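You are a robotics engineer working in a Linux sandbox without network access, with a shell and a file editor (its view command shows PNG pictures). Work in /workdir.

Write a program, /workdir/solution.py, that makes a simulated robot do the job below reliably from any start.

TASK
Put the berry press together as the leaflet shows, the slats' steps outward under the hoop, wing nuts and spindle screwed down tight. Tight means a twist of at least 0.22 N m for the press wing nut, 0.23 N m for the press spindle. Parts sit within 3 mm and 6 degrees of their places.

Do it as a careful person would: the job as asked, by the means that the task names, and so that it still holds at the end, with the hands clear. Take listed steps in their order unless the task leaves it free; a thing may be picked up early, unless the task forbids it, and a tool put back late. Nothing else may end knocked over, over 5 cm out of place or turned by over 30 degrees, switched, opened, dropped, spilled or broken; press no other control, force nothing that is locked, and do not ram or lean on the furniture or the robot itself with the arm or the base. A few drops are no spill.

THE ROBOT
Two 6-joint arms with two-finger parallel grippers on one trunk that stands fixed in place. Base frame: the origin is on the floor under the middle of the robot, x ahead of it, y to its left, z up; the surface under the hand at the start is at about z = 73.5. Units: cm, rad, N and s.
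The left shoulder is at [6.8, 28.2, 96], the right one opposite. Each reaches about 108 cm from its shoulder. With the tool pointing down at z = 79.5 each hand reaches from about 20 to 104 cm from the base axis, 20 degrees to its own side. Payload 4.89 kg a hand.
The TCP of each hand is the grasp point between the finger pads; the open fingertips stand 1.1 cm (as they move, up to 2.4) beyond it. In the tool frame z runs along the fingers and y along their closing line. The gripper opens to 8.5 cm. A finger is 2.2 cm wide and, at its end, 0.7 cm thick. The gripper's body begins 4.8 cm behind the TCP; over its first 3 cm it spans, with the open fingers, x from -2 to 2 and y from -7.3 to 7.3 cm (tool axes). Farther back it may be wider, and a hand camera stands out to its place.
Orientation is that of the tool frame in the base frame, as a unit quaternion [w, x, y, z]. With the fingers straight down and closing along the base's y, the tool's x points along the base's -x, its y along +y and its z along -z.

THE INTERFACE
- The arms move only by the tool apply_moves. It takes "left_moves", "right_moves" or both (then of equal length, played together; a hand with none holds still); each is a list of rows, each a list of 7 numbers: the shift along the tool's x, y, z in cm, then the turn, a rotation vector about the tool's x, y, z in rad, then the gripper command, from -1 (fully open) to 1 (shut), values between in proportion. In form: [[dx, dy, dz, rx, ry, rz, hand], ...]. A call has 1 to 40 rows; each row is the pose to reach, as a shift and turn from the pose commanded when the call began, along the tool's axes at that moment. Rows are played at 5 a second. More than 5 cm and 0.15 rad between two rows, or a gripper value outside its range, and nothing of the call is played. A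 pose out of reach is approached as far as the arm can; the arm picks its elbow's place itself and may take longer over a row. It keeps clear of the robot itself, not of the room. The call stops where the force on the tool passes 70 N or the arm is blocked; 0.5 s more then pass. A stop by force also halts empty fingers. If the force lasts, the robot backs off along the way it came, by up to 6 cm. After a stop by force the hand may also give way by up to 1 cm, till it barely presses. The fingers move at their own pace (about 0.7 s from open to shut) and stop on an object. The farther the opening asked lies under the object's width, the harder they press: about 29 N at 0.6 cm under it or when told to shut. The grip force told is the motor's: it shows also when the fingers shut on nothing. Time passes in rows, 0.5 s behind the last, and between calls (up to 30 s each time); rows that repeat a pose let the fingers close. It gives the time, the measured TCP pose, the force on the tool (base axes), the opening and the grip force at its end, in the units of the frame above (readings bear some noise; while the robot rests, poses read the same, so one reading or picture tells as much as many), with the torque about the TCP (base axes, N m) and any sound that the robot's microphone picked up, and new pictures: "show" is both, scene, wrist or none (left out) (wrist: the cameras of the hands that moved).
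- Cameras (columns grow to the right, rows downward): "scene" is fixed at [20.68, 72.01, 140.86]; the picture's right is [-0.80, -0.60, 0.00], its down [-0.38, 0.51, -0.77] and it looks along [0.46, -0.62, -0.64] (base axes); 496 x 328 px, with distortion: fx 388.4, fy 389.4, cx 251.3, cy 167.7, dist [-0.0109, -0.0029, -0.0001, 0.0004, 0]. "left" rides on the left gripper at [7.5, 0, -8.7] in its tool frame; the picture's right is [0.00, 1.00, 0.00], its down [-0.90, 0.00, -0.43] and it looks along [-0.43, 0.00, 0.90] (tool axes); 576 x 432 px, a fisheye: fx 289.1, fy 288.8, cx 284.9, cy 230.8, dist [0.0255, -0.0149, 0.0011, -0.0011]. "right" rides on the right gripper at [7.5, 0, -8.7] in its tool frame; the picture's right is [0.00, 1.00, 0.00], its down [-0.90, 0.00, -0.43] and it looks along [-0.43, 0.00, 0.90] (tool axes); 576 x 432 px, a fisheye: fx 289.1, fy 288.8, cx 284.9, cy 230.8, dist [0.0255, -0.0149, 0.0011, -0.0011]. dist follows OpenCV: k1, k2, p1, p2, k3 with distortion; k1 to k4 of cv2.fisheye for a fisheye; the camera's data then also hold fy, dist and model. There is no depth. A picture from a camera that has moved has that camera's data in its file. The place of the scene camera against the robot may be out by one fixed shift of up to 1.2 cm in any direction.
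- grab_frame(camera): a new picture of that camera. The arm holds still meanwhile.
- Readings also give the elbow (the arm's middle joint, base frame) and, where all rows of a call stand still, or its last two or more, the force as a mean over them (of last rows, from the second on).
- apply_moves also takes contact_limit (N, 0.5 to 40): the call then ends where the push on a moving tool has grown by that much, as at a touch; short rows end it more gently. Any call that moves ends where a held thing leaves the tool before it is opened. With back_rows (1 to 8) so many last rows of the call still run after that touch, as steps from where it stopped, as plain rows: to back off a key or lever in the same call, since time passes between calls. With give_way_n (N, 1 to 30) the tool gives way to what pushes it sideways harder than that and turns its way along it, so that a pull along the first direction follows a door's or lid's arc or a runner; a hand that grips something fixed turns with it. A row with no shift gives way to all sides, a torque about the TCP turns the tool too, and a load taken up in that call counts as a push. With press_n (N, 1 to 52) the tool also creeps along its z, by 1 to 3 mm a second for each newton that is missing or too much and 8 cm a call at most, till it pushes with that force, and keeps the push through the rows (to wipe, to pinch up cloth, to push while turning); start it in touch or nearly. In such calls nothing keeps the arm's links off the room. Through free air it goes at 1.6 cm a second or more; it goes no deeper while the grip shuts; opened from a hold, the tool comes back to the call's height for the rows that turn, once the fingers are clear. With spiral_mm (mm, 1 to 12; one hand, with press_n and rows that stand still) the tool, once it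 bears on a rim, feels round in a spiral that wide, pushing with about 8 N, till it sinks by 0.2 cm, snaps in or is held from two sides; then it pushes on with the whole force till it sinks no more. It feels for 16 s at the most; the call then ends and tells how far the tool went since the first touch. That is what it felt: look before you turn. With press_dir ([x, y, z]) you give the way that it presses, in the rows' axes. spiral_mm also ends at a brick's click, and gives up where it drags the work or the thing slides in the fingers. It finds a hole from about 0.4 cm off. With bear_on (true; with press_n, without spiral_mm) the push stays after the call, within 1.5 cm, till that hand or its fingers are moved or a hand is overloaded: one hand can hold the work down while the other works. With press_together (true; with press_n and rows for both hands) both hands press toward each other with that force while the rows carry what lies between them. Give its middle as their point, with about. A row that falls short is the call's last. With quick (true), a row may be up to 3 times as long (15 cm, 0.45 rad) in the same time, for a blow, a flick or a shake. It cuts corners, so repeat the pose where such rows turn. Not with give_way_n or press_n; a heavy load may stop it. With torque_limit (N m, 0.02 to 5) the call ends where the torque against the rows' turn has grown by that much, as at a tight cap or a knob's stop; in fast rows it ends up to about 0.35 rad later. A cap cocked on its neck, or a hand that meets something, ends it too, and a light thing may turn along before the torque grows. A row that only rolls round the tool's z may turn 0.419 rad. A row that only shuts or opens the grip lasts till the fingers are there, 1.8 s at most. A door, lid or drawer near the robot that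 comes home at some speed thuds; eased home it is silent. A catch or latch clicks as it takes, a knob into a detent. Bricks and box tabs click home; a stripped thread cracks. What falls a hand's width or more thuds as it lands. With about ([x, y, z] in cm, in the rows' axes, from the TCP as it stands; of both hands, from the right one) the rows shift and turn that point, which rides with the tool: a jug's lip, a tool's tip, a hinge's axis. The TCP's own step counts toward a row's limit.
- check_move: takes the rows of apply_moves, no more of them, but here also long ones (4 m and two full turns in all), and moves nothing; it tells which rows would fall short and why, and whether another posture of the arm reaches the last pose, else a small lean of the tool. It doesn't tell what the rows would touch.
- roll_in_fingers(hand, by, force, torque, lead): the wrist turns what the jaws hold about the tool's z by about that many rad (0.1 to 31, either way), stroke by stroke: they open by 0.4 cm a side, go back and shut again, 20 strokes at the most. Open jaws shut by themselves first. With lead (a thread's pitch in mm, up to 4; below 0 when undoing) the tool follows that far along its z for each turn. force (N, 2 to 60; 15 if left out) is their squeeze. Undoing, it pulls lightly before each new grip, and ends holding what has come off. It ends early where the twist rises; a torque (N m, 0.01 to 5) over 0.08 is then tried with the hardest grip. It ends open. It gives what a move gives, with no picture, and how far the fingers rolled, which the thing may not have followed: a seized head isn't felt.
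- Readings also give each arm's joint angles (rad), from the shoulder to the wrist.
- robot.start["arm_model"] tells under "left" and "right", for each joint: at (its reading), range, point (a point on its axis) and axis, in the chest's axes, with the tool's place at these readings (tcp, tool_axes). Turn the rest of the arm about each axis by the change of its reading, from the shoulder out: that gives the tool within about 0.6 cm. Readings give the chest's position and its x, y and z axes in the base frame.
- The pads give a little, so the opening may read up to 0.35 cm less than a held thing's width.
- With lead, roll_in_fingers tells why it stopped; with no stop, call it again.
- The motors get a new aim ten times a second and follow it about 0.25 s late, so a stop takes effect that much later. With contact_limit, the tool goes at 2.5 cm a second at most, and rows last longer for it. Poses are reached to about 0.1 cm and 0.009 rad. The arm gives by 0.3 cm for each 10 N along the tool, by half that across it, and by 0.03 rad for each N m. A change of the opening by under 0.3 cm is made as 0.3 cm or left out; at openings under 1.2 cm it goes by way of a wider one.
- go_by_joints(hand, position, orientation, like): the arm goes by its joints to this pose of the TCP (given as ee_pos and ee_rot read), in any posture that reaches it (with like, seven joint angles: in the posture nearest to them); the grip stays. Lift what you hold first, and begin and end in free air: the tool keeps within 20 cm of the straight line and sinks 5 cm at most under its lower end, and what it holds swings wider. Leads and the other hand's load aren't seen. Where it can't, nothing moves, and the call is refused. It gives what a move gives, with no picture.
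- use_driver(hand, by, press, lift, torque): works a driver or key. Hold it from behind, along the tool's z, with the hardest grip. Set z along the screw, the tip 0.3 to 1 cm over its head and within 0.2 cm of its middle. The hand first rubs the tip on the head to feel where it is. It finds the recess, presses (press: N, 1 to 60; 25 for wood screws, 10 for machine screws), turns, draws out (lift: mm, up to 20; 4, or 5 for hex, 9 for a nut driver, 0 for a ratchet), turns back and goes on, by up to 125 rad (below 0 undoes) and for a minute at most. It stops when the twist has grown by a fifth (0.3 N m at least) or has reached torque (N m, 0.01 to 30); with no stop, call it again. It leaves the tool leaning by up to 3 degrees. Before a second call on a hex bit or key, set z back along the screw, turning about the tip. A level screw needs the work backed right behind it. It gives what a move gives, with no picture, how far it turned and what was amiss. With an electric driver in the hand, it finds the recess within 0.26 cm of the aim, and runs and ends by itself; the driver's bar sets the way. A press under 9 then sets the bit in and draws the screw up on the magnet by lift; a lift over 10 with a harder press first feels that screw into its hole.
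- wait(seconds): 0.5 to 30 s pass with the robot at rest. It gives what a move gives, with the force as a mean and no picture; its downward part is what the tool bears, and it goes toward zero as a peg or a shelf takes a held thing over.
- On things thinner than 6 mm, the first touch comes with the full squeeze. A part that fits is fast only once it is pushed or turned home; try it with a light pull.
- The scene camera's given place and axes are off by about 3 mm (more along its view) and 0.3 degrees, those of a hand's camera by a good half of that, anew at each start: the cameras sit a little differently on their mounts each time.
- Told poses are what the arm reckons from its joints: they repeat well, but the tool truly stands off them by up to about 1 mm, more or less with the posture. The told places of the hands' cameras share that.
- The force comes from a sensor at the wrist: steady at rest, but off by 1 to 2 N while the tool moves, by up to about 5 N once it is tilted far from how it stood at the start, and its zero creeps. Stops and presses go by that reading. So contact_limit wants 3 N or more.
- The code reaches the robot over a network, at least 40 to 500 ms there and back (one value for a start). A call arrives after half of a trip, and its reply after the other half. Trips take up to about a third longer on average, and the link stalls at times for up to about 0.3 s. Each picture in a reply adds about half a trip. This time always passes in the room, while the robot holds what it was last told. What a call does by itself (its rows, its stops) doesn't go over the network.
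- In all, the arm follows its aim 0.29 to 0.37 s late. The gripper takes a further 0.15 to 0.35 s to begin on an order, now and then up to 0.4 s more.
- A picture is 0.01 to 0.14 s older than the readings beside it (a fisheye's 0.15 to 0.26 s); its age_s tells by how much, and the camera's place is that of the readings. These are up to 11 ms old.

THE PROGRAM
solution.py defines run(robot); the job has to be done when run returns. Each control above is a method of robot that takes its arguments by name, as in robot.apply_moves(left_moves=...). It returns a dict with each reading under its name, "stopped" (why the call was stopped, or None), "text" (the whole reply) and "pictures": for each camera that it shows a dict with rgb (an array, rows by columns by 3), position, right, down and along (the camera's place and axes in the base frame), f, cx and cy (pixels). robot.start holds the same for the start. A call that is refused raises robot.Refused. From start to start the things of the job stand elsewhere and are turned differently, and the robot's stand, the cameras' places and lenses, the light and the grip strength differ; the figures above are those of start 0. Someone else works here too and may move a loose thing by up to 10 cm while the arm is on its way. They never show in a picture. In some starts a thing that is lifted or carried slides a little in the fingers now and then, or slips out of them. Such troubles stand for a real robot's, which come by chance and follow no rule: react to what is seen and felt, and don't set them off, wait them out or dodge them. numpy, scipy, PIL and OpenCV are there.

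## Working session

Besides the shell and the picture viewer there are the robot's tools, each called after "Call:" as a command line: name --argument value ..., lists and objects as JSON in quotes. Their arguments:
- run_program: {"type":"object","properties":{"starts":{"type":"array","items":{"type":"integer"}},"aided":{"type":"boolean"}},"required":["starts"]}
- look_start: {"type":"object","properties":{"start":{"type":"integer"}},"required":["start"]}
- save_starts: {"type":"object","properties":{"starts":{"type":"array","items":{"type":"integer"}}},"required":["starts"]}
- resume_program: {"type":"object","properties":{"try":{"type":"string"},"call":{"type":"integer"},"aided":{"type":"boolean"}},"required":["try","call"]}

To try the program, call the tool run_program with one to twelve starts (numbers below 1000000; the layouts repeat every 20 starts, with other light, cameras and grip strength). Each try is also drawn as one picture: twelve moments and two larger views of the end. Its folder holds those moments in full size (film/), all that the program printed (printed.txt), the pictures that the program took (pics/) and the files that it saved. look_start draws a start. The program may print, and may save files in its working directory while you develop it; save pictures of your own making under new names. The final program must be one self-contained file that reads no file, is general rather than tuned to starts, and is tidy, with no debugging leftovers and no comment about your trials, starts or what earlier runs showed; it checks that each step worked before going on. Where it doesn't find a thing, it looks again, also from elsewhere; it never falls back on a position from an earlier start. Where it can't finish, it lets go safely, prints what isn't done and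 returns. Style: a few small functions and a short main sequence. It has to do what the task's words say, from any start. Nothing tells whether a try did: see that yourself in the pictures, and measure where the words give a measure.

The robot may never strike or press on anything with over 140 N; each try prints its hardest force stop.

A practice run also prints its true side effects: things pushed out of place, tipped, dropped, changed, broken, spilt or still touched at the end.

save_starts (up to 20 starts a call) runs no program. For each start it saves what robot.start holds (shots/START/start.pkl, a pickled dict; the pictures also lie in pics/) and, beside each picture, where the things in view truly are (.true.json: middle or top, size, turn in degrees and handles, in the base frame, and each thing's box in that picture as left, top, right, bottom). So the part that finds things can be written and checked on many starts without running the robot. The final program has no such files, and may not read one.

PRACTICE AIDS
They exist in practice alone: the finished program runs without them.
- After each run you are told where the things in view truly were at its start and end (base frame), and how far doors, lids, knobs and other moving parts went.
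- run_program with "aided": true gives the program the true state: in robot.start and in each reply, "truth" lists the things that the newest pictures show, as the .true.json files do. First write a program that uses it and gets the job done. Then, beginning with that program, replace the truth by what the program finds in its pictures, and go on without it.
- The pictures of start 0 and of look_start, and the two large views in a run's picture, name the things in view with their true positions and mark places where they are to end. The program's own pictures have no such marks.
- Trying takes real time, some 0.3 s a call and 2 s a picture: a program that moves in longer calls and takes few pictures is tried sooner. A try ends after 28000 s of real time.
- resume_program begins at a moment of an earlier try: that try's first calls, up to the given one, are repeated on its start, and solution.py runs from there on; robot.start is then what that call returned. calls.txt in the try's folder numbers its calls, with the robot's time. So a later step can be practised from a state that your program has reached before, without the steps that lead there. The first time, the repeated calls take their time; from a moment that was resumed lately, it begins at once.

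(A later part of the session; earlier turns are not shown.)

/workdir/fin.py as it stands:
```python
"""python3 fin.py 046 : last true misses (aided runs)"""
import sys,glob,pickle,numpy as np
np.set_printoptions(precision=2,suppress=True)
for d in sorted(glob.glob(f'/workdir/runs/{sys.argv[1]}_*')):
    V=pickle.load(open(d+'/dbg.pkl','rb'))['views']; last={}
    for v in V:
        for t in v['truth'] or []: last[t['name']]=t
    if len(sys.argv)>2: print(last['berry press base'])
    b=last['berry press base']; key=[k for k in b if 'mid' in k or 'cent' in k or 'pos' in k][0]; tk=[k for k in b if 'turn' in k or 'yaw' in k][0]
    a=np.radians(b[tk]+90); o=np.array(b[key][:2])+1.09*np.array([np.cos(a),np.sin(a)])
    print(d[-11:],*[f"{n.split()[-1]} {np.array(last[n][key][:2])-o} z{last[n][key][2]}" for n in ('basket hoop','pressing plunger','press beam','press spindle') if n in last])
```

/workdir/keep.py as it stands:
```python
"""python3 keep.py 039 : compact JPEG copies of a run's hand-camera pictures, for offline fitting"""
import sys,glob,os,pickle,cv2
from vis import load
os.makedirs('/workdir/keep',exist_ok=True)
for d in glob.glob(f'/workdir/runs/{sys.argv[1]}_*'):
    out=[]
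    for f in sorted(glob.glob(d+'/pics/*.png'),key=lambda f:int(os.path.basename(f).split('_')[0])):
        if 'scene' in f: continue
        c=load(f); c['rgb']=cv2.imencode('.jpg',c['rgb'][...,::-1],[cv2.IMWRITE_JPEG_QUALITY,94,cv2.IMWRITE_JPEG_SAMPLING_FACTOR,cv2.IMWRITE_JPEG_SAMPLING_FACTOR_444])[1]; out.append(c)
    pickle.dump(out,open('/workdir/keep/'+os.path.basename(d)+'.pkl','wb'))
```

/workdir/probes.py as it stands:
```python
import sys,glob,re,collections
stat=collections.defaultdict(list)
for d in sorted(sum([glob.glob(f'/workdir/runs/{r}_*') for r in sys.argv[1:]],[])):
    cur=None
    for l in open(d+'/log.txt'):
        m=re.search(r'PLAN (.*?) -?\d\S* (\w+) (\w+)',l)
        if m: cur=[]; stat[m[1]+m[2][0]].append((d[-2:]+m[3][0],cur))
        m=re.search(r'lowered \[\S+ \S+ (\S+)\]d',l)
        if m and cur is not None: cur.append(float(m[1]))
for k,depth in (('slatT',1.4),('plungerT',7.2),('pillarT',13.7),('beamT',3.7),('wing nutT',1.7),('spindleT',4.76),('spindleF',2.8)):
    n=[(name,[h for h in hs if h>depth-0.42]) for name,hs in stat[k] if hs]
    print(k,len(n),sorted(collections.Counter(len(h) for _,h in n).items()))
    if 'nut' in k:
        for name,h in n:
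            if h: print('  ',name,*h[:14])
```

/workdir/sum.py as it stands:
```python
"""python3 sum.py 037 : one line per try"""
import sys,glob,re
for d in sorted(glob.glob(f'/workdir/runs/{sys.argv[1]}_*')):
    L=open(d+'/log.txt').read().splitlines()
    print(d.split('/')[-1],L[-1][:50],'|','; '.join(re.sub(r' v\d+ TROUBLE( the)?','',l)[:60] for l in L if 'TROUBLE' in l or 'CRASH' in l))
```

Call:
run_program --starts '[49,50,51,52,53,54,55,56,57,58,59,60]' --aided true

```text
start 49: the program ran to its end; ended at 1695 s after 664 calls; force stops 0; side effects: none; picture: runs/054_start49/film.png
truly, at the start (base frame, cm): berry press base middle [56.7, -7.8, 82.5], turned -91.0 degrees; basket slat middle [58.2, 31.7, 78.6], turned 179.0 degrees; basket slat middle [58.1, 24.9, 78.6], turned 179.0 degrees; basket slat middle [58.1, 18.1, 78.6], turned 179.0 degrees; basket slat middle [58.0, 11.3, 78.6], turned 179.0 degrees; basket slat middle [65.7, 31.7, 78.6], turned 179.0 degrees; basket slat middle [65.6, 24.9, 78.6], turned 179.0 degrees; basket slat middle [65.6, 18.1, 78.6], turned 179.0 degrees; basket slat middle [65.5, 11.3, 78.6], turned 179.0 degrees; basket hoop middle [47.4, 27.0, 75.7], turned -149.0 degrees; pressing plunger middle [63.4, -28.3, 77.5], turned 171.0 degrees; press pillar middle [64.5, -39.8, 79.4], turned -91.0 degrees; press pillar middle [64.4, -46.8, 79.4], turned -91.0 degrees; press beam middle [43.6, -49.1, 76.0], turned 97.0 degrees; press wing nut middle [53.1, -35.5, 75.4], turned 15.0 degrees; press wing nut middle [54.3, -40.3, 75.4], turned -162.0 degrees
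truly, at the end (base frame, cm): berry press base middle [56.7, -7.7, 82.5], turned -91.0 degrees; basket slat middle [57.8, -3.1, 81.2], turned 89.0 degrees; basket slat middle [62.4, -7.9, 81.2], turned -1.0 degrees; basket slat middle [54.4, -11.0, 81.2], turned -134.0 degrees; basket slat middle [53.1, -7.6, 81.2], turned 179.0 degrees; basket slat middle [57.7, -12.4, 81.2], turned -92.0 degrees; basket slat middle [61.0, -11.1, 81.2], turned -46.0 degrees; basket slat middle [61.1, -4.5, 81.2], turned 44.0 degrees; basket slat middle [54.5, -4.4, 81.2], turned 134.0 degrees; basket hoop middle [57.8, -7.8, 84.6], turned -91.0 degrees; pressing plunger middle [57.7, -7.7, 81.5], turned -174.0 degrees; press pillar middle [57.5, -16.6, 82.0], turned -83.0 degrees; press pillar middle [57.8, 1.1, 82.0], turned -96.0 degrees; press beam middle [57.7, -7.8, 88.4], turned -91.0 degrees; press wing nut middle [57.9, 1.0, 90.0], turned 168.0 degrees; press wing nut middle [57.6, -16.6, 90.0], turned -25.0 degrees
Trouble: the fingers missed the wing nut
The press is put together.

start 50: the program ran to its end; ended at 1406 s after 589 calls; force stops 0; side effects: none; picture: runs/054_start50/film.png
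truly, at the start (base frame, cm): berry press base middle [71.7, 5.9, 82.5], turned -89.0 degrees; basket slat middle [72.2, 45.4, 78.6], turned -179.0 degrees; basket slat middle [72.3, 38.6, 78.6], turned -179.0 degrees; basket slat middle [72.4, 31.8, 78.6], turned -179.0 degrees; basket slat middle [72.5, 25.0, 78.6], turned -179.0 degrees; basket slat middle [79.7, 45.5, 78.6], turned -179.0 degrees; basket slat middle [79.8, 38.7, 78.6], turned -179.0 degrees; basket slat middle [79.9, 32.0, 78.6], turned -179.0 degrees; basket slat middle [80.0, 25.2, 78.6], turned -179.0 degrees; basket hoop middle [61.0, 35.0, 75.9], turned 99.0 degrees; pressing plunger middle [77.3, -13.2, 77.5], turned 54.0 degrees; press pillar middle [80.4, -25.9, 79.4], turned -89.0 degrees; press pillar middle [80.5, -32.9, 79.4], turned -89.0 degrees; press beam middle [57.1, -33.1, 76.2], turned 116.0 degrees; press wing nut middle [71.0, -26.8, 75.4], turned -66.0 degrees; press wing nut middle [62.4, -10.8, 75.4], turned -165.0 degrees
truly, at the end (base frame, cm): berry press base middle [71.6, 5.9, 82.5], turned -89.0 degrees; basket slat middle [72.5, 10.5, 81.3], turned 92.0 degrees; basket slat middle [77.3, 6.0, 81.2], turned 0.0 degrees; basket slat middle [69.4, 2.6, 81.2], turned -134.0 degrees; basket slat middle [68.0, 5.9, 81.2], turned 180.0 degrees; basket slat middle [72.7, 1.3, 81.2], turned -89.0 degrees; basket slat middle [76.0, 2.7, 81.2], turned -46.0 degrees; basket slat middle [75.9, 9.2, 81.3], turned 46.0 degrees; basket slat middle [69.4, 9.2, 81.2], turned 135.0 degrees; basket hoop middle [72.6, 5.8, 84.6], turned 91.0 degrees; pressing plunger middle [72.6, 5.9, 81.5], turned 60.0 degrees; press pillar middle [72.8, -2.9, 82.0], turned -28.0 degrees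; press pillar middle [72.5, 14.8, 82.0], turned -34.0 degrees; press beam middle [72.7, 5.9, 88.4], turned -89.0 degrees; press wing nut middle [72.8, -2.9, 90.0], turned 162.0 degrees; press wing nut middle [72.5, 14.7, 90.0], turned -49.0 degrees
The press is put together.

start 51: the program ran to its end; ended at 1376 s after 593 calls; force stops 0; side effects: none; picture: runs/054_start51/film.png
truly, at the start (base frame, cm): berry press base middle [71.4, -3.5, 82.5], turned -90.0 degrees; basket slat middle [72.5, 36.0, 78.6], turned 180.0 degrees; basket slat middle [72.5, 29.2, 78.6], turned 180.0 degrees; basket slat middle [72.5, 22.4, 78.6], turned 180.0 degrees; basket slat middle [72.5, 15.6, 78.6], turned 180.0 degrees; basket slat middle [80.0, 36.0, 78.6], turned 180.0 degrees; basket slat middle [80.0, 29.2, 78.6], turned 180.0 degrees; basket slat middle [80.0, 22.4, 78.6], turned 180.0 degrees; basket slat middle [80.0, 15.6, 78.6], turned 180.0 degrees; basket hoop middle [60.0, 25.5, 75.9], turned 0.0 degrees; pressing plunger middle [78.0, -26.0, 77.5], turned -90.0 degrees; press pillar middle [79.5, -35.5, 79.4], turned -90.0 degrees; press pillar middle [79.5, -42.5, 79.4], turned -90.0 degrees; press beam middle [56.4, -28.8, 76.5], turned 60.0 degrees; press wing nut middle [75.2, -39.2, 75.4], turned 80.0 degrees; press wing nut middle [70.3, -31.8, 75.4], turned 171.0 degrees
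truly, at the end (base frame, cm): berry press base middle [71.4, -3.5, 82.5], turned -90.0 degrees; basket slat middle [72.5, 1.1, 81.2], turned 89.0 degrees; basket slat middle [77.1, -3.6, 81.2], turned -1.0 degrees; basket slat middle [69.2, -6.8, 81.2], turned -134.0 degrees; basket slat middle [67.8, -3.6, 81.2], turned -178.0 degrees; basket slat middle [72.5, -8.2, 81.2], turned -89.0 degrees; basket slat middle [75.7, -0.2, 81.2], turned 44.0 degrees; basket slat middle [69.2, -0.3, 81.2], turned 136.0 degrees; basket hoop middle [72.5, -3.6, 84.6], turned 90.0 degrees; pressing plunger middle [72.5, -3.6, 81.5], turned -58.0 degrees; press pillar middle [72.5, -12.4, 82.0], turned -68.0 degrees; press pillar middle [72.5, 5.2, 82.0], turned -9.0 degrees; press beam middle [72.4, -3.6, 88.4], turned 90.0 degrees; press wing nut middle [72.5, 5.3, 90.0], turned 165.0 degrees; press wing nut middle [72.5, -12.3, 90.0], turned -24.0 degrees; press spindle middle [72.4, -3.6, 89.2], turned 169.0 degrees
The press is put together.

start 52: the program ran to its end; ended at 1495 s after 631 calls; force stops 0; side effects: none; picture: runs/054_start52/film.png
truly, at the start (base frame, cm): berry press base middle [56.4, 1.5, 82.5], turned -90.0 degrees; basket slat middle [57.5, 41.0, 78.6], turned 180.0 degrees; basket slat middle [57.5, 34.2, 78.6], turned 180.0 degrees; basket slat middle [57.5, 27.4, 78.6], turned 180.0 degrees; basket slat middle [57.5, 20.6, 78.6], turned 180.0 degrees; basket slat middle [65.0, 41.0, 78.6], turned 180.0 degrees; basket slat middle [65.0, 34.2, 78.6], turned 180.0 degrees; basket slat middle [65.0, 27.4, 78.6], turned 180.0 degrees; basket slat middle [65.0, 20.6, 78.6], turned 180.0 degrees; basket hoop middle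 [45.2, 38.3, 75.6], turned -154.0 degrees; pressing plunger middle [63.0, -21.0, 77.5], turned -90.0 degrees; press pillar middle [64.5, -30.5, 79.4], turned -90.0 degrees; press pillar middle [64.5, -37.5, 79.4], turned -90.0 degrees; press beam middle [41.5, -27.5, 76.6], turned -90.0 degrees; press wing nut middle [47.8, -20.3, 75.4], turned 14.0 degrees; press wing nut middle [59.8, -35.2, 75.4], turned 142.0 degrees
truly, at the end (base frame, cm): berry press base middle [56.3, 1.5, 82.5], turned -90.0 degrees; basket slat middle [57.4, 6.1, 81.2], turned 90.0 degrees; basket slat middle [62.0, 1.5, 81.2], turned 0.0 degrees; basket slat middle [54.1, -1.8, 81.2], turned -133.0 degrees; basket slat middle [52.8, 1.5, 81.2], turned -180.0 degrees; basket slat middle [57.5, -3.2, 81.2], turned -91.0 degrees; basket slat middle [60.7, -1.9, 81.2], turned -45.0 degrees; basket slat middle [60.7, 4.8, 81.2], turned 47.0 degrees; basket slat middle [54.1, 4.7, 81.2], turned 134.0 degrees; basket hoop middle [57.4, 1.5, 84.6], turned -90.0 degrees; pressing plunger middle [57.4, 1.5, 81.5], turned -63.0 degrees; press pillar middle [57.4, -7.3, 82.0], turned -26.0 degrees; press pillar middle [57.4, 10.3, 82.0], turned -7.0 degrees; press beam middle [57.4, 1.5, 88.4], turned -90.0 degrees; press wing nut middle [57.4, -7.3, 90.0], turned 163.0 degrees; press wing nut middle [57.4, 10.3, 90.0], turned -1.0 degrees
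Trouble: the wing nut is not where it was
The press is put together.

start 53: the program ran to its end; ended at 2034 s after 757 calls; force stops 0; side effects: none; picture: runs/054_start53/film.png
truly, at the start (base frame, cm): berry press base middle [66.4, -8.5, 82.5], turned -90.0 degrees; basket slat middle [67.5, 31.0, 78.6], turned 180.0 degrees; basket slat middle [67.5, 24.2, 78.6], turned 180.0 degrees; basket slat middle [67.5, 17.4, 78.6], turned 180.0 degrees; basket slat middle [67.5, 10.6, 78.6], turned 180.0 degrees; basket slat middle [75.0, 31.0, 78.6], turned 180.0 degrees; basket slat middle [75.0, 24.2, 78.6], turned 180.0 degrees; basket slat middle [75.0, 17.4, 78.6], turned 180.0 degrees; basket slat middle [75.0, 10.6, 78.6], turned 180.0 degrees; basket hoop middle [55.0, 14.3, 75.6], turned -52.0 degrees; pressing plunger middle [48.1, -14.3, 77.5], turned -33.0 degrees; press pillar middle [74.5, -40.5, 79.4], turned -90.0 degrees; press pillar middle [74.5, -47.5, 79.4], turned -90.0 degrees; press beam middle [54.3, -48.1, 76.2], turned -91.0 degrees; press wing nut middle [63.9, -26.8, 75.4], turned -136.0 degrees; press wing nut middle [64.4, -38.9, 75.4], turned -24.0 degrees
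truly, at the end (base frame, cm): berry press base middle [66.4, -8.6, 82.5], turned -90.0 degrees; basket slat middle [67.5, -3.9, 81.2], turned 90.0 degrees; basket slat middle [72.1, -8.6, 81.2], turned 1.0 degrees; basket slat middle [64.2, -11.9, 81.2], turned -134.0 degrees; basket slat middle [62.8, -8.5, 81.2], turned 179.0 degrees; basket slat middle [67.5, -13.2, 81.2], turned -92.0 degrees; basket slat middle [70.8, -11.8, 81.2], turned -45.0 degrees; basket slat middle [70.8, -5.3, 81.2], turned 46.0 degrees; basket slat middle [64.2, -5.3, 81.2], turned 133.0 degrees; basket hoop middle [67.5, -8.6, 84.6], turned -90.0 degrees; pressing plunger middle [67.4, -8.6, 81.5], turned -8.0 degrees; press pillar middle [67.4, -17.4, 82.0], turned 6.0 degrees; press pillar middle [67.6, 0.2, 82.0], turned -23.0 degrees; press beam middle [67.4, -8.6, 88.4], turned 90.0 degrees; press wing nut middle [67.4, -17.4, 90.0], turned -32.0 degrees; press wing nut middle [67.5, 0.2, 90.0], turned 166.0 degrees
Trouble: the pillar slipped out of the fingers
Trouble: the beam does not come up well
Trouble: the beam slipped out of the fingers
Trouble: the fingers missed the wing nut
The press is put together.

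start 54: the program ran to its end; ended at 1711 s after 627 calls; force stops 0; side effects: none; picture: runs/054_start54/film.png
truly, at the start (base frame, cm): berry press base middle [76.4, 11.5, 82.5], turned -90.0 degrees; basket slat middle [77.5, 51.0, 78.6], turned 180.0 degrees; basket slat middle [77.5, 44.2, 78.6], turned 180.0 degrees; basket slat middle [77.5, 37.4, 78.6], turned 180.0 degrees; basket slat middle [77.5, 30.6, 78.6], turned 180.0 degrees; basket slat middle [85.0, 51.0, 78.6], turned 180.0 degrees; basket slat middle [85.0, 44.2, 78.6], turned 180.0 degrees; basket slat middle [85.0, 37.4, 78.6], turned 180.0 degrees; basket slat middle [85.0, 30.6, 78.6], turned 180.0 degrees; basket hoop middle [65.0, 40.5, 75.9], turned 0.0 degrees; pressing plunger middle [82.5, -7.1, 77.5], turned 134.0 degrees; press pillar middle [84.5, -20.5, 79.4], turned -90.0 degrees; press pillar middle [84.5, -27.5, 79.4], turned -90.0 degrees; press beam middle [61.4, -12.9, 76.6], turned 100.0 degrees; press wing nut middle [69.5, -18.9, 75.4], turned 25.0 degrees; press wing nut middle [77.5, -19.9, 75.4], turned -112.0 degrees
truly, at the end (base frame, cm): berry press base middle [76.4, 11.5, 82.5], turned -90.0 degrees; basket slat middle [77.5, 16.2, 81.2], turned 89.0 degrees; basket slat middle [82.1, 11.5, 81.2], turned 1.0 degrees; basket slat middle [74.3, 8.2, 81.2], turned -135.0 degrees; basket slat middle [72.9, 11.5, 81.3], turned -180.0 degrees; basket slat middle [77.6, 6.9, 81.2], turned -91.0 degrees; basket slat middle [80.9, 8.2, 81.2], turned -45.0 degrees; basket slat middle [80.7, 14.8, 81.2], turned 45.0 degrees; basket slat middle [74.3, 14.8, 81.2], turned 135.0 degrees; basket hoop middle [77.5, 11.6, 84.6], turned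 -90.0 degrees; pressing plunger middle [77.6, 11.5, 81.5], turned 109.0 degrees; press pillar middle [77.5, 20.4, 82.0], turned -129.0 degrees; press pillar middle [77.6, 2.7, 82.0], turned -38.0 degrees; press beam middle [77.5, 11.5, 88.4], turned 90.0 degrees; press wing nut middle [77.5, 20.3, 90.0], turned 135.0 degrees; press wing nut middle [77.6, 2.7, 90.0], turned -18.0 degrees
Trouble: the plunger is not where it was
The press is put together.

start 55: the program ran to its end; ended at 1934 s after 726 calls; force stops 0; side effects: none; picture: runs/054_start55/film.png
truly, at the start (base frame, cm): berry press base middle [57.6, 4.4, 82.5], turned -90.0 degrees; basket slat middle [58.8, 43.9, 78.6], turned 180.0 degrees; basket slat middle [58.8, 37.1, 78.6], turned 180.0 degrees; basket slat middle [58.8, 30.3, 78.6], turned 180.0 degrees; basket slat middle [58.7, 23.5, 78.6], turned 180.0 degrees; basket slat middle [66.3, 43.9, 78.6], turned 180.0 degrees; basket slat middle [66.3, 37.1, 78.6], turned 180.0 degrees; basket slat middle [66.3, 30.3, 78.6], turned 180.0 degrees; basket slat middle [66.2, 23.5, 78.6], turned 180.0 degrees; basket hoop middle [48.4, 33.1, 75.9], turned 165.0 degrees; pressing plunger middle [65.6, -15.3, 77.5], turned -173.0 degrees; press pillar middle [65.5, -27.6, 79.4], turned -90.0 degrees; press pillar middle [65.5, -34.6, 79.4], turned -90.0 degrees; press beam middle [42.5, -24.5, 76.6], turned -90.0 degrees; press wing nut middle [48.7, -22.3, 75.4], turned 75.0 degrees; press wing nut middle [60.1, -28.3, 75.4], turned 118.0 degrees
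truly, at the end (base frame, cm): berry press base middle [57.6, 4.4, 82.5], turned -90.0 degrees; basket slat middle [58.7, 9.0, 81.2], turned 90.0 degrees; basket slat middle [63.3, 4.4, 81.2], turned 0.0 degrees; basket slat middle [55.4, 1.1, 81.2], turned -136.0 degrees; basket slat middle [54.0, 4.4, 81.2], turned -179.0 degrees; basket slat middle [58.7, -0.2, 81.2], turned -90.0 degrees; basket slat middle [62.0, 1.1, 81.2], turned -45.0 degrees; basket slat middle [61.9, 7.7, 81.2], turned 45.0 degrees; basket slat middle [55.4, 7.7, 81.2], turned 136.0 degrees; basket hoop middle [58.7, 4.3, 84.6], turned 90.0 degrees; pressing plunger middle [58.6, 4.4, 81.5], turned -170.0 degrees; press pillar middle [58.7, -4.5, 82.0], turned -20.0 degrees; press pillar middle [58.7, 13.2, 82.0], turned -9.0 degrees; press beam middle [58.7, 4.5, 88.4], turned -90.0 degrees; press wing nut middle [58.7, -4.4, 90.0], turned -68.0 degrees; press wing nut middle [58.7, 13.2, 90.0], turned -2.0 degrees
Trouble: the slat is not where it was
Trouble: the spindle slipped out of the fingers
Trouble: the spindle slipped out of the fingers
The press is put together.

start 56: the program ran to its end; ended at 1570 s after 619 calls; force stops 0; side effects: none; picture: runs/054_start56/film.png
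truly, at the start (base frame, cm): berry press base middle [61.4, 6.5, 82.5], turned -90.0 degrees; basket slat middle [62.5, 46.0, 78.6], turned 180.0 degrees; basket slat middle [62.5, 39.2, 78.6], turned 180.0 degrees; basket slat middle [62.5, 32.4, 78.6], turned 180.0 degrees; basket slat middle [62.5, 25.6, 78.6], turned 180.0 degrees; basket slat middle [70.0, 46.0, 78.6], turned 180.0 degrees; basket slat middle [70.0, 39.2, 78.6], turned 180.0 degrees; basket slat middle [70.0, 32.4, 78.6], turned 180.0 degrees; basket slat middle [70.0, 25.6, 78.6], turned 180.0 degrees; basket hoop middle [50.1, 36.6, 75.9], turned 134.0 degrees; pressing plunger middle [70.5, -13.5, 77.5], turned 137.0 degrees; press pillar middle [69.5, -25.5, 79.4], turned -90.0 degrees; press pillar middle [69.5, -32.5, 79.4], turned -90.0 degrees; press beam middle [46.5, -22.5, 76.6], turned -90.0 degrees; press wing nut middle [57.9, -9.7, 75.4], turned 109.0 degrees; press wing nut middle [55.4, -25.6, 75.4], turned 28.0 degrees
truly, at the end (base frame, cm): berry press base middle [61.3, 6.5, 82.5], turned -90.0 degrees; basket slat middle [62.4, 11.1, 81.2], turned 89.0 degrees; basket slat middle [67.1, 6.5, 81.2], turned -1.0 degrees; basket slat middle [59.1, 3.2, 81.2], turned -136.0 degrees; basket slat middle [57.8, 6.5, 81.2], turned -179.0 degrees; basket slat middle [62.4, 1.8, 81.2], turned -90.0 degrees; basket slat middle [65.7, 3.2, 81.2], turned -46.0 degrees; basket slat middle [65.7, 9.8, 81.2], turned 46.0 degrees; basket slat middle [59.1, 9.8, 81.2], turned 133.0 degrees; basket hoop middle [62.4, 6.5, 84.6], turned 90.0 degrees; pressing plunger middle [62.3, 6.4, 81.5], turned 143.0 degrees; press pillar middle [62.3, -2.3, 82.0], turned -114.0 degrees;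 press pillar middle [62.4, 15.2, 82.0], turned -7.0 degrees; press beam middle [62.4, 6.6, 88.4], turned -90.0 degrees; press wing nut middle [62.4, -2.3, 90.0], turned -67.0 degrees; press wing nut middle [62.4, 15.3, 90.0], turned 178.0 degrees
The press is put together.

start 57: the program ran to its end; ended at 1790 s after 666 calls; force stops 0; side effects: none; picture: runs/054_start57/film.png
truly, at the start (base frame, cm): berry press base middle [61.4, -3.5, 82.5], turned -90.0 degrees; basket slat middle [62.5, 36.0, 78.6], turned 180.0 degrees; basket slat middle [62.5, 29.2, 78.6], turned 180.0 degrees; basket slat middle [62.5, 22.4, 78.6], turned 180.0 degrees; basket slat middle [62.5, 15.6, 78.6], turned 180.0 degrees; basket slat middle [70.0, 36.0, 78.6], turned 180.0 degrees; basket slat middle [70.0, 29.2, 78.6], turned 180.0 degrees; basket slat middle [70.0, 22.4, 78.6], turned 180.0 degrees; basket slat middle [70.0, 15.6, 78.6], turned 180.0 degrees; basket hoop middle [50.5, 28.2, 75.9], turned 27.0 degrees; pressing plunger middle [68.0, -26.0, 77.5], turned -90.0 degrees; press pillar middle [69.5, -35.5, 79.4], turned -90.0 degrees; press pillar middle [69.5, -42.5, 79.4], turned -90.0 degrees; press beam middle [46.5, -32.5, 76.6], turned -90.0 degrees; press wing nut middle [51.8, -19.6, 75.4], turned 172.0 degrees; press wing nut middle [53.3, -24.4, 75.4], turned -108.0 degrees
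truly, at the end (base frame, cm): berry press base middle [61.4, -3.5, 82.5], turned -90.0 degrees; basket slat middle [62.5, 1.1, 81.2], turned 91.0 degrees; basket slat middle [67.2, -3.4, 81.2], turned 0.0 degrees; basket slat middle [59.2, -6.8, 81.2], turned -135.0 degrees; basket slat middle [57.9, -3.5, 81.2], turned -180.0 degrees; basket slat middle [62.5, -8.1, 81.2], turned -90.0 degrees; basket slat middle [65.8, -6.8, 81.2], turned -46.0 degrees; basket slat middle [65.8, -0.1, 81.2], turned 45.0 degrees; basket slat middle [59.2, -0.2, 81.2], turned 135.0 degrees; basket hoop middle [62.6, -3.5, 84.6], turned 90.0 degrees; pressing plunger middle [62.4, -3.4, 81.5], turned -87.0 degrees; press pillar middle [62.5, -12.3, 82.0], turned -26.0 degrees; press pillar middle [62.5, 5.4, 82.0], turned -38.0 degrees; press beam middle [62.5, -3.4, 88.4], turned -90.0 degrees; press wing nut middle [62.5, -12.3, 90.0], turned -23.0 degrees; press wing nut middle [62.5, 5.3, 90.0], turned 117.0 degrees
Trouble: the beam does not sit in its place
The press is put together.

start 58: the program ran to its end; ended at 1682 s after 696 calls; force stops 0; side effects: none; picture: runs/054_start58/film.png
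truly, at the start (base frame, cm): berry press base middle [72.0, 6.4, 82.5], turned -90.0 degrees; basket slat middle [73.2, 45.9, 78.6], turned 180.0 degrees; basket slat middle [73.2, 39.1, 78.6], turned 180.0 degrees; basket slat middle [73.2, 32.3, 78.6], turned 180.0 degrees; basket slat middle [73.2, 25.5, 78.6], turned 180.0 degrees; basket slat middle [80.7, 45.9, 78.6], turned 180.0 degrees; basket slat middle [80.7, 39.1, 78.6], turned 180.0 degrees; basket slat middle [80.7, 32.3, 78.6], turned 180.0 degrees; basket slat middle [80.7, 25.5, 78.6], turned 180.0 degrees; basket hoop middle [61.6, 37.9, 75.9], turned -119.0 degrees; pressing plunger middle [77.5, -11.9, 77.5], turned -77.0 degrees; press pillar middle [80.1, -25.6, 79.4], turned -90.0 degrees; press pillar middle [80.1, -32.6, 79.4], turned -90.0 degrees; press beam middle [57.1, -22.6, 76.6], turned -90.0 degrees; press wing nut middle [64.4, -10.9, 75.4], turned 34.0 degrees; press wing nut middle [74.6, -27.3, 75.4], turned 57.0 degrees
truly, at the end (base frame, cm): berry press base middle [72.0, 6.4, 82.5], turned -90.0 degrees; basket slat middle [73.1, 11.0, 81.2], turned 91.0 degrees; basket slat middle [77.8, 6.4, 81.2], turned 1.0 degrees; basket slat middle [69.9, 3.0, 81.2], turned -133.0 degrees; basket slat middle [68.5, 6.3, 81.2], turned -180.0 degrees; basket slat middle [73.1, 1.7, 81.2], turned -91.0 degrees; basket slat middle [76.4, 3.1, 81.2], turned -44.0 degrees; basket slat middle [76.4, 9.7, 81.2], turned 45.0 degrees; basket slat middle [69.8, 9.6, 81.2], turned 135.0 degrees; basket hoop middle [73.1, 6.5, 84.6], turned -89.0 degrees; pressing plunger middle [73.1, 6.3, 81.5], turned -73.0 degrees; press pillar middle [73.1, -2.4, 82.0], turned -64.0 degrees;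 press pillar middle [73.1, 15.2, 82.0], turned -19.0 degrees; press beam middle [73.2, 6.4, 88.4], turned -90.0 degrees; press wing nut middle [73.1, 15.2, 90.0], turned 132.0 degrees; press wing nut middle [73.2, -2.4, 90.0], turned 114.0 degrees
Trouble: the wing nut slipped out of the fingers
The press is put together.

start 59: the program ran to its end; ended at 1436 s after 629 calls; force stops 0; side effects: none; picture: runs/054_start59/film.png
truly, at the start (base frame, cm): berry press base middle [71.2, -9.8, 82.5], turned -92.0 degrees; basket slat middle [73.6, 29.7, 78.6], turned 178.0 degrees; basket slat middle [73.4, 22.9, 78.6], turned 178.0 degrees; basket slat middle [73.2, 16.1, 78.6], turned 178.0 degrees; basket slat middle [72.9, 9.3, 78.6], turned 178.0 degrees; basket slat middle [81.1, 29.4, 78.6], turned 178.0 degrees; basket slat middle [80.9, 22.6, 78.6], turned 178.0 degrees; basket slat middle [80.7, 15.8, 78.6], turned 178.0 degrees; basket slat middle [80.4, 9.0, 78.6], turned 178.0 degrees; basket hoop middle [61.0, 12.2, 75.6], turned 111.0 degrees; pressing plunger middle [53.4, -16.7, 77.5], turned -145.0 degrees; press pillar middle [78.2, -42.0, 79.4], turned -92.0 degrees; press pillar middle [78.0, -49.0, 79.4], turned -92.0 degrees; press beam middle [56.6, -42.1, 76.6], turned -84.0 degrees; press wing nut middle [74.4, -27.0, 75.4], turned 86.0 degrees; press wing nut middle [69.0, -36.8, 75.4], turned -130.0 degrees
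truly, at the end (base frame, cm): berry press base middle [71.2, -9.8, 82.5], turned -92.0 degrees; basket slat middle [76.9, -10.0, 81.2], turned -2.0 degrees; basket slat middle [68.8, -12.9, 81.2], turned -138.0 degrees; basket slat middle [75.4, -13.2, 81.2], turned -47.0 degrees; basket slat middle [72.1, -14.5, 81.2], turned -92.0 degrees; basket slat middle [72.4, -5.2, 81.3], turned 89.0 degrees; basket slat middle [75.6, -6.6, 81.2], turned 43.0 degrees; basket slat middle [69.1, -6.4, 81.2], turned 132.0 degrees; basket slat middle [67.6, -9.7, 81.2], turned -180.0 degrees; basket hoop middle [72.2, -9.9, 84.6], turned 89.0 degrees; pressing plunger middle [72.1, -9.7, 81.5], turned -149.0 degrees; press pillar middle [72.0, -18.6, 82.0], turned -31.0 degrees; press pillar middle [72.5, -0.9, 82.0], turned -79.0 degrees; press beam middle [72.2, -9.8, 88.4], turned 88.0 degrees; press wing nut middle [72.0, -18.6, 90.0], turned 147.0 degrees; press wing nut middle [72.5, -1.0, 90.0], turned -17.0 degrees
The press is put together.

start 60: the program ran to its end; ended at 1420 s after 647 calls; force stops 0; side effects: none; picture: runs/054_start60/film.png
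truly, at the start (base frame, cm): berry press base middle [66.4, 6.5, 82.5], turned -90.0 degrees; basket slat middle [67.5, 46.0, 78.6], turned 180.0 degrees; basket slat middle [67.5, 39.2, 78.6], turned 180.0 degrees; basket slat middle [67.5, 32.4, 78.6], turned 180.0 degrees; basket slat middle [67.5, 25.6, 78.6], turned 180.0 degrees; basket slat middle [75.0, 46.0, 78.6], turned 180.0 degrees; basket slat middle [75.0, 39.2, 78.6], turned 180.0 degrees; basket slat middle [75.0, 32.4, 78.6], turned 180.0 degrees; basket slat middle [75.0, 25.6, 78.6], turned 180.0 degrees; basket hoop middle [56.7, 39.2, 75.5], turned 78.0 degrees; pressing plunger middle [73.0, -16.0, 77.5], turned -90.0 degrees; press pillar middle [74.5, -25.5, 79.4], turned -90.0 degrees; press pillar middle [74.5, -32.5, 79.4], turned -90.0 degrees; press beam middle [51.5, -22.5, 76.6], turned -90.0 degrees; press wing nut middle [60.9, -26.4, 75.4], turned 33.0 degrees; press wing nut middle [57.4, -20.7, 75.4], turned -151.0 degrees
truly, at the end (base frame, cm): berry press base middle [66.3, 6.5, 82.5], turned -91.0 degrees; basket slat middle [67.4, 11.2, 81.2], turned 89.0 degrees; basket slat middle [72.0, 6.5, 81.2], turned -1.0 degrees; basket slat middle [64.0, 3.3, 81.2], turned -136.0 degrees; basket slat middle [62.8, 6.6, 81.2], turned 179.0 degrees; basket slat middle [67.3, 1.9, 81.2], turned -91.0 degrees; basket slat middle [70.6, 3.2, 81.2], turned -46.0 degrees; basket slat middle [70.7, 9.8, 81.2], turned 44.0 degrees; basket slat middle [64.1, 9.8, 81.2], turned 133.0 degrees; basket hoop middle [67.3, 6.5, 84.6], turned 89.0 degrees; pressing plunger middle [67.2, 6.6, 81.5], turned -60.0 degrees; press pillar middle [67.2, -2.3, 82.0], turned -31.0 degrees; press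 pillar middle [67.6, 15.3, 82.0], turned -15.0 degrees; press beam middle [67.3, 6.6, 88.4], turned -91.0 degrees; press wing nut middle [67.3, -2.3, 90.0], turned 162.0 degrees; press wing nut middle [67.5, 15.3, 90.0], turned -7.0 degrees
The press is put together.
```

```bash
cd /workdir && python3 keep.py 054; python3 sum.py 054; python3 fin.py 054; python3 probes.py 054
```

```text
054_start49 c664 v136 END real 4754.09 cpu 336.17 | c359 fingers missed the wing nut
054_start50 c589 v123 END real 4254.69 cpu 312.86 | 
054_start51 c593 v125 END real 4311.85 cpu 313.31 | 
054_start52 c631 v136 END real 4431.38 cpu 343.11 | c333 wing nut is not where it was
054_start53 c757 v170 END real 5181.09 cpu 437.08 | c314 pillar slipped out of the fingers; c366 beam does not come up well; c398 beam slipped out of the fingers; c448 fingers missed the wing nut
054_start54 c627 v135 END real 4729.20 cpu 358.19 | c248 plunger is not where it was
054_start55 c726 v165 END real 4994.16 cpu 546.65 | c126 slat is not where it was; c570 spindle slipped out of the fingers; c607 spindle slipped out of the fingers
054_start56 c619 v126 END real 4556.59 cpu 320.76 | 
054_start57 c666 v143 END real 4856.28 cpu 362.25 | c334 beam does not sit in its place
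054_start58 c696 v141 END real 5051.26 cpu 365.16 | c378 wing nut slipped out of the fingers
054_start59 c629 v127 END real 4226.96 cpu 322.84 | 
054_start60 c647 v132 END real 4546.83 cpu 338.75 | 
054_start49 hoop [ 0.01 -0.08] z84.6 plunger [-0.09  0.02] z81.5 beam [-0.09 -0.08] z88.4
054_start50 hoop [-0.09 -0.12] z84.6 plunger [-0.09 -0.02] z81.5 beam [ 0.01 -0.02] z88.4
054_start51 hoop [ 0.01 -0.1 ] z84.6 plunger [ 0.01 -0.1 ] z81.5 beam [-0.09 -0.1 ] z88.4
054_start52 hoop [0.01 0.  ] z84.6 plunger [0.01 0.  ] z81.5 beam [0.01 0.  ] z88.4
054_start53 hoop [0.01 0.  ] z84.6 plunger [-0.09  0.  ] z81.5 beam [-0.09  0.  ] z88.4 spindle [-0.09  0.  ] z89.2
054_start54 hoop [0.01 0.1 ] z84.6 plunger [0.11 0.  ] z81.5 beam [0.01 0.  ] z88.4
054_start55 hoop [ 0.01 -0.1 ] z84.6 plunger [-0.09  0.  ] z81.5 beam [0.01 0.1 ] z88.4
054_start56 hoop [0.01 0.  ] z84.6 plunger [-0.09 -0.1 ] z81.5 beam [0.01 0.1 ] z88.4
054_start57 hoop [0.11 0.  ] z84.6 plunger [-0.09  0.1 ] z81.5 beam [0.01 0.1 ] z88.4
054_start58 hoop [0.01 0.1 ] z84.6 plunger [ 0.01 -0.1 ] z81.5 beam [0.11 0.  ] z88.4
054_start59 hoop [-0.09 -0.06] z84.6 plunger [-0.19  0.14] z81.5 beam [-0.09  0.04] z88.4 spindle [ -7.39 -45.26] z75.2
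054_start60 hoop [-0.09  0.02] z84.6 plunger [-0.19  0.12] z81.5 beam [-0.09  0.12] z88.4
slatT 96 [(0, 72), (1, 8), (2, 3), (3, 3), (4, 3), (5, 2), (6, 2), (10, 1), (12, 1), (15, 1)]
plungerT 12 [(0, 12)]
pillarT 24 [(0, 24)]
beamT 13 [(0, 13)]
wing nutT 24 [(0, 10), (1, 1), (2, 10), (3, 1), (6, 2)]
   49r 1.48 1.62
   50l 1.44 1.45
   50r 1.48 1.57
   52r 1.57 1.64
   52r 1.6 1.62
   53r 1.47 1.58 1.52
   54l 1.3
   56r 1.46 1.47
   56l 1.56 1.7
   57l 1.39 1.54
   58l 1.57 1.74
   58r 1.54 1.61 1.49 1.61 1.6 1.53
   60r 1.61 1.49 1.44 1.53 1.58 1.46
   60r 1.51 1.58
spindleT 12 [(0, 12)]
spindleF 12 [(0, 12)]
```

```bash
cd /workdir && wc -l src/*.py && cat build.py && cat src/i_job.py
```

```text
  177 src/a_geom.py
  143 src/b_parts.py
  169 src/c_vision.py
  132 src/d_find.py
   60 src/debug.py
  117 src/e_arm.py
  209 src/f_bench.py
  134 src/g_pick.py
  203 src/h_place.py
  209 src/i_job.py
   30 src/lib0.py
 1583 total
import sys,glob
mode=sys.argv[1]
s=''.join(open(f).read() for f in sorted(glob.glob('/workdir/src/[a-z]_*.py')))
if mode=='final':
    s=''.join(l for l in s.splitlines(True) if not l.strip().startswith('DBG(')).rstrip()+'\n'
else:
    s+=open('/workdir/src/debug.py').read()
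    for f in sys.argv[2:]: s+=open(f).read()
compile(s,'solution.py','exec')
open('/workdir/solution.py','w').write(s); print(len(s.splitlines()),'lines')
# ---------------------------------------------------------------- the job

def stopovers(bench, part, attitudes, but=None):
    """Free places on the mat before the base where the part can be put down, turned like one of the attitudes."""
    frames = []
    for attitude in attitudes:
        rest = moved(attitude, -put(attitude, part.shape.heart))
        rest = moved(rest, -Z * put(rest, part.shape.points)[:, 2].min())
        frames += [pose([x, y, 0]) @ turn @ rest for x, y in ((-16.5, -10), (-15, 0), (-16.5, 10)) for turn in around(8)]
    return [bench.mat @ frame for frame in frames if put(frame, part.shape.points)[:, 0].min() > -21
            and gap_to(bench.bodies(but), put(bench.mat @ frame, part.shape.points[::5])) > 1]


def standing_places(bench, part, but=None):
    """Where the part can be stood up: the spindle loosely in the beam, the others on the mat.
    The squat ones also right themselves from a lean."""
    if part is SPINDLE:
        return [bench.base @ pose(Z * 12.5) @ turn for turn in around(16)]
    leans = {NUT: both_ways(X * 0.65), PLUNGER: both_ways(Y * 0.5)}.get(part, [])
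    return stopovers(bench, part, [np.eye(4)] + [pose(turn=lean) for lean in leans], but)


def lying_places(bench, part, frame, but=None):
    """Where the part can be laid in the open, with its head away from the press: a wing nut or the spindle
    on its side, the others turned as they are."""
    attitudes = part.alike(part.falls[0]) if part.lead else [frame]
    return [place for place in stopovers(bench, part, attitudes, but) if place[0, 2] < 0.15]


def set_down(bench, arm, lying_cost=30):
    """Puts the held part down, standing unless that is so much more awkward than lying."""
    load, part, bodies = arm.load, arm.load.part, bench.bodies()
    cost, target = best_target(bench, arm, load, arm.opening, standing_places(bench, part), bodies)
    if cost > lying_cost:
        other, flat = best_target(bench, arm, load, arm.opening, lying_places(bench, part, arm.tool @ load.frame), bodies)
        cost, target = cheapest([(cost, target), (other + lying_cost, flat)])
    DBG('set down', part.name, cost, target)
    if cost == np.inf:
        raise Trouble(f"there is no room to put the {part.name} down")
    seat = target @ inv(load.frame)
    if target[2, 3] > bench.base[2, 3] + 10:
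        seat = enter(bench, arm, inv(bench.base) @ target, 2.8)
    else:
        bench.travel(arm, moved(seat, Z * 2))
    any(lower(arm, seat, -1, force) < 0.3 for force in (3, 4))
    frame = arm.tool @ load.frame
    bench.loose.append(Thing(part, frame if lean_of(frame) > 0.7 else pose(target[:3, 3], Z * yaw_of(frame))))
    let_go(arm)


def free_courses(bench, thing):
    """Ways to push a lying thing, along its own axes or the mat's: how cramped it then lies, a frame just
    behind it with x along the way, and the distance."""
    points, heart = (put(thing.frame, local) for local in (thing.part.shape.points, thing.part.shape.heart))
    for yaw in (np.arctan2(thing.frame[1, 2], thing.frame[0, 2]), yaw_of(bench.mat)):
        for course in (pose([*heart[:2], points[:, 2].min()], Z * yaw) @ turn for turn in around(4)):
            way = course[:3, 0]
            behind = course @ pose([((points - heart) @ way).min() - 2, 0, -0.4])
            repeats = sum(norm(offset(behind, tried)[:2]) < 3 for tried in bench.failed_grips)
            for distance in np.arange(1.5, 13, 1.5):
                gap = gap_to(bench.bodies(thing) + bench.stands, points + way * distance)
                x, y, _ = put(inv(bench.mat), heart + way * distance)
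                if gap < -0.3 or x < -17:
                    break
                if distance > 4:
                    yield 6 * repeats + 0.3 * np.hypot(x + 15, abs(y) - 16) - min(gap, 4), behind, distance


def plan_shove(bench, thing):
    """The best way to push a lying thing toward the open with the shut fingers:
    (cost, arm, the tool's first pose, its shift)."""
    bodies = bench.bodies(thing)
    for cramp, behind, distance in sorted(free_courses(bench, thing), key=lambda course: course[0]):
        tools = [behind @ pose(turn=X * lean) @ pose(Z * (3.2 + abs(lean))) @ turn @ DOWN
                 for lean in (0, *both_ways(0.2, 0.4)) for turn in around(8)]
        shift = behind[:3, 0] * distance
        cost, arm, tool = cheapest((max(bench.pose_cost(arm, moved(tool, shift * share), 0, None, bodies)
                                        for share in np.linspace(0, 1, 5)), arm, tool)
                                   for tool in tools for arm in bench.arms)
        if cost < 10:
            return cramp + cost, arm, tool, shift
    return np.inf, None


def shove(bench, things):
    """Pushes one of the lying things into the open; tells whether there was a way to."""
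    cost, *plan = cheapest(plan_shove(bench, thing) for thing in things if lean_of(thing.frame) > 1)
    DBG('SHOVE', cost, *plan[1:])
    if cost < np.inf:
        arm, tool, shift = plan
        bench.failed_grips.append(tool)
        arm.width = 0
        bench.travel(arm, moved(tool, Z * 4))
        arm.move(tool, moved(tool, shift), pace=0.4, contact_limit=5)
        arm.move(moved(arm.aim, Z * 4 - 0.05 * shift), pace=1)
    return cost < np.inf


def plan_fetch(bench, part, place):
    """Plans to take a part straight to its place, else to stand it up first, else to shift it into the open.
    Gives the plan, and whether it leads to the place."""
    things = [thing for thing in bench.loose if thing.part is part]
    if not things:
        raise Trouble(f"no {part.name} was found")
    direct = plan_carry(bench, things, part.holds, [bench.base @ place @ turn for turn in around(4 if part.lead else part.turns)])
    plan, holds = direct, [*part.holds, *part.spare_holds]
    for thing in things:
        if plan[0] > 10:
            plan = cheapest([plan, plan_carry(bench, [thing], holds, standing_places(bench, part, thing), 8)])
        if plan[0] > 25:
            plan = cheapest([plan, plan_carry(bench, [thing], holds, lying_places(bench, part, thing.frame, thing), 20)])
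    DBG('PLAN', part.name, plan[0], plan is direct, plan[1] and plan[1].side, *plan[4:])
    if plan[0] > 40 and shove(bench, things):
        raise Trouble(f"the {part.name} had to be pushed into the open")
    if plan[0] > 70:
        raise Trouble(f"no hand gets at the {part.name}")
    return plan[1:], plan is direct


def fetch(bench, part, place, depth):
    """Gets a part into a hand that can fit it; gives that arm."""
    for _ in range(6):
        (arm, thing, frame, hold, width), is_direct = plan_fetch(bench, part, place)
        if sight(bench, arm, thing, frame, hold, width):
            grasp(bench, arm, thing, hold, width)
            if not (is_direct and is_started(bench, arm, place, depth)):
                lift(bench, arm)
            if is_direct:
                return arm
            set_down(bench, arm)
    raise Trouble(f"no hand gets a good hold of the {part.name}")


def do_step(bench, step):
    part, place, depth = STEPS[step]
    arm = fetch(bench, part, place, depth)
    bench.begun.add(step)
    if part.lead:
        screw_down(bench, arm, place, depth)
    else:
        target = best_target(bench, arm, arm.load, arm.opening, part.alike(bench.base @ place), bench.bodies())[1]
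        if is_started(bench, arm, place, depth):
            target = min(part.alike(target), key=lambda frame: norm(offset(frame, arm.tool @ arm.load.frame)))
        target = inv(bench.base) @ target
        (work_hoop_down if part is HOOP else insert)(bench, arm, target, depth)
        if part in (HOOP, PLUNGER):
            centre(bench, arm, target)
    let_go(arm)
    bench.fitted[step], views = place, [arm.look()]
    bench.refresh_base(views, arm)
    if not (check_place(bench, step, views) or check_place(bench, step, bench.changes(bench.view_press()))):
        bench.begun.remove(step)
        raise Trouble(f"the {part.name} does not sit in its place")


def free_hands(bench):
    for arm in bench.arms:
        if arm.load:
            set_down(bench, arm, -20 if arm.load.part is SPINDLE else 30)
        elif arm.width == 0:
            let_go(arm)


def get_bearings(bench):
    bench.find_base()
    for arm in bench.arms:
        bench.calibrate(arm)
    bench.mat = bench.base
    bench.first_areas = [bench.view_press(), *bench.view_mat()]
    bench.survey(bench.first_areas)
    bench.stands = [(STANDS[thing.part], thing.frame) for thing in bench.loose if thing.part in STANDS]
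    bench.stands.append((LEAFLET, bench.find_leaflet(bench.first_areas[0][0])))
    DBG('leaflet', inv(bench.base) @ bench.stands[-1][1])


def take_stock(bench):
    """After a trouble: sees anew what sits on the press, and where the other parts lie."""
    free_hands(bench)
    press = bench.view_press()
    views, suspects = bench.changes(press), [STEPS[bench.open_steps()[0]][0]]
    if suspects == [HOOP] and likeliest(bench.perched(HOOP, views))[1] < 0.15:
        suspects.append(SLAT)
    for step in sorted(bench.begun):
        if STEPS[step][0] in [HOOP, *suspects] and not STEPS[step][0].lead:
            check_place(bench, step, views)
    if bench.open_steps():
        bench.survey([press, *bench.view_mat()])


def run(robot):
    bench, tally = Bench(robot), []
    while bench.open_steps() and len(tally) < 20 and tally.count(len(bench.fitted)) < 8 and bench.vain_searches < 4:
        try:
            take_stock(bench) if bench.first_areas else get_bearings(bench)
            for step in bench.open_steps():
                do_step(bench, step)
            check_place(bench, HOOP_STEP, bench.changes(bench.view_press()))
        except (Trouble, robot.Refused) as trouble:
            print(f"Trouble: {trouble}")
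            DBG('TROUBLE', trouble)
        tally.append(len(bench.fitted))
    try:
        free_hands(bench)
        for arm in bench.arms:
            bench.park(arm)
    except (Trouble, robot.Refused) as trouble:
        print(f"Trouble: {trouble}")
    missing = [STEPS[step][0].name for step in bench.open_steps()]
    print(f"Not fitted: {', '.join(missing)}." if missing else "The press is put together.")
```

```bash
cd /workdir && cat fin.py; ls runs/054_start59; tail -5 runs/054_start59/printed.txt | cut -c1-600; cat lg.sh
```

```text
"""python3 fin.py 046 : last true misses (aided runs)"""
import sys,glob,pickle,numpy as np
np.set_printoptions(precision=2,suppress=True)
for d in sorted(glob.glob(f'/workdir/runs/{sys.argv[1]}_*')):
    V=pickle.load(open(d+'/dbg.pkl','rb'))['views']; last={}
    for v in V:
        for t in v['truth'] or []: last[t['name']]=t
    if len(sys.argv)>2: print(last['berry press base'])
    b=last['berry press base']; key=[k for k in b if 'mid' in k or 'cent' in k or 'pos' in k][0]; tk=[k for k in b if 'turn' in k or 'yaw' in k][0]
    a=np.radians(b[tk]+90); o=np.array(b[key][:2])+1.09*np.array([np.cos(a),np.sin(a)])
    print(d[-11:],*[f"{n.split()[-1]} {np.array(last[n][key][:2])-o} z{last[n][key][2]}" for n in ('basket hoop','pressing plunger','press beam','press spindle') if n in last])
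calls.txt
calls_log.txt
dbg.pkl
film
film.png
log.txt
pics
printed.txt
solution.py
The press is put together.
#!/bin/bash
awk -v a=$2 -v b=$3 '{n=substr($1,2)+0; if(n>=a&&n<=b) print}' /workdir/runs/$1/log.txt | grep -v " survey " | cut -c1-${4:-170}
```

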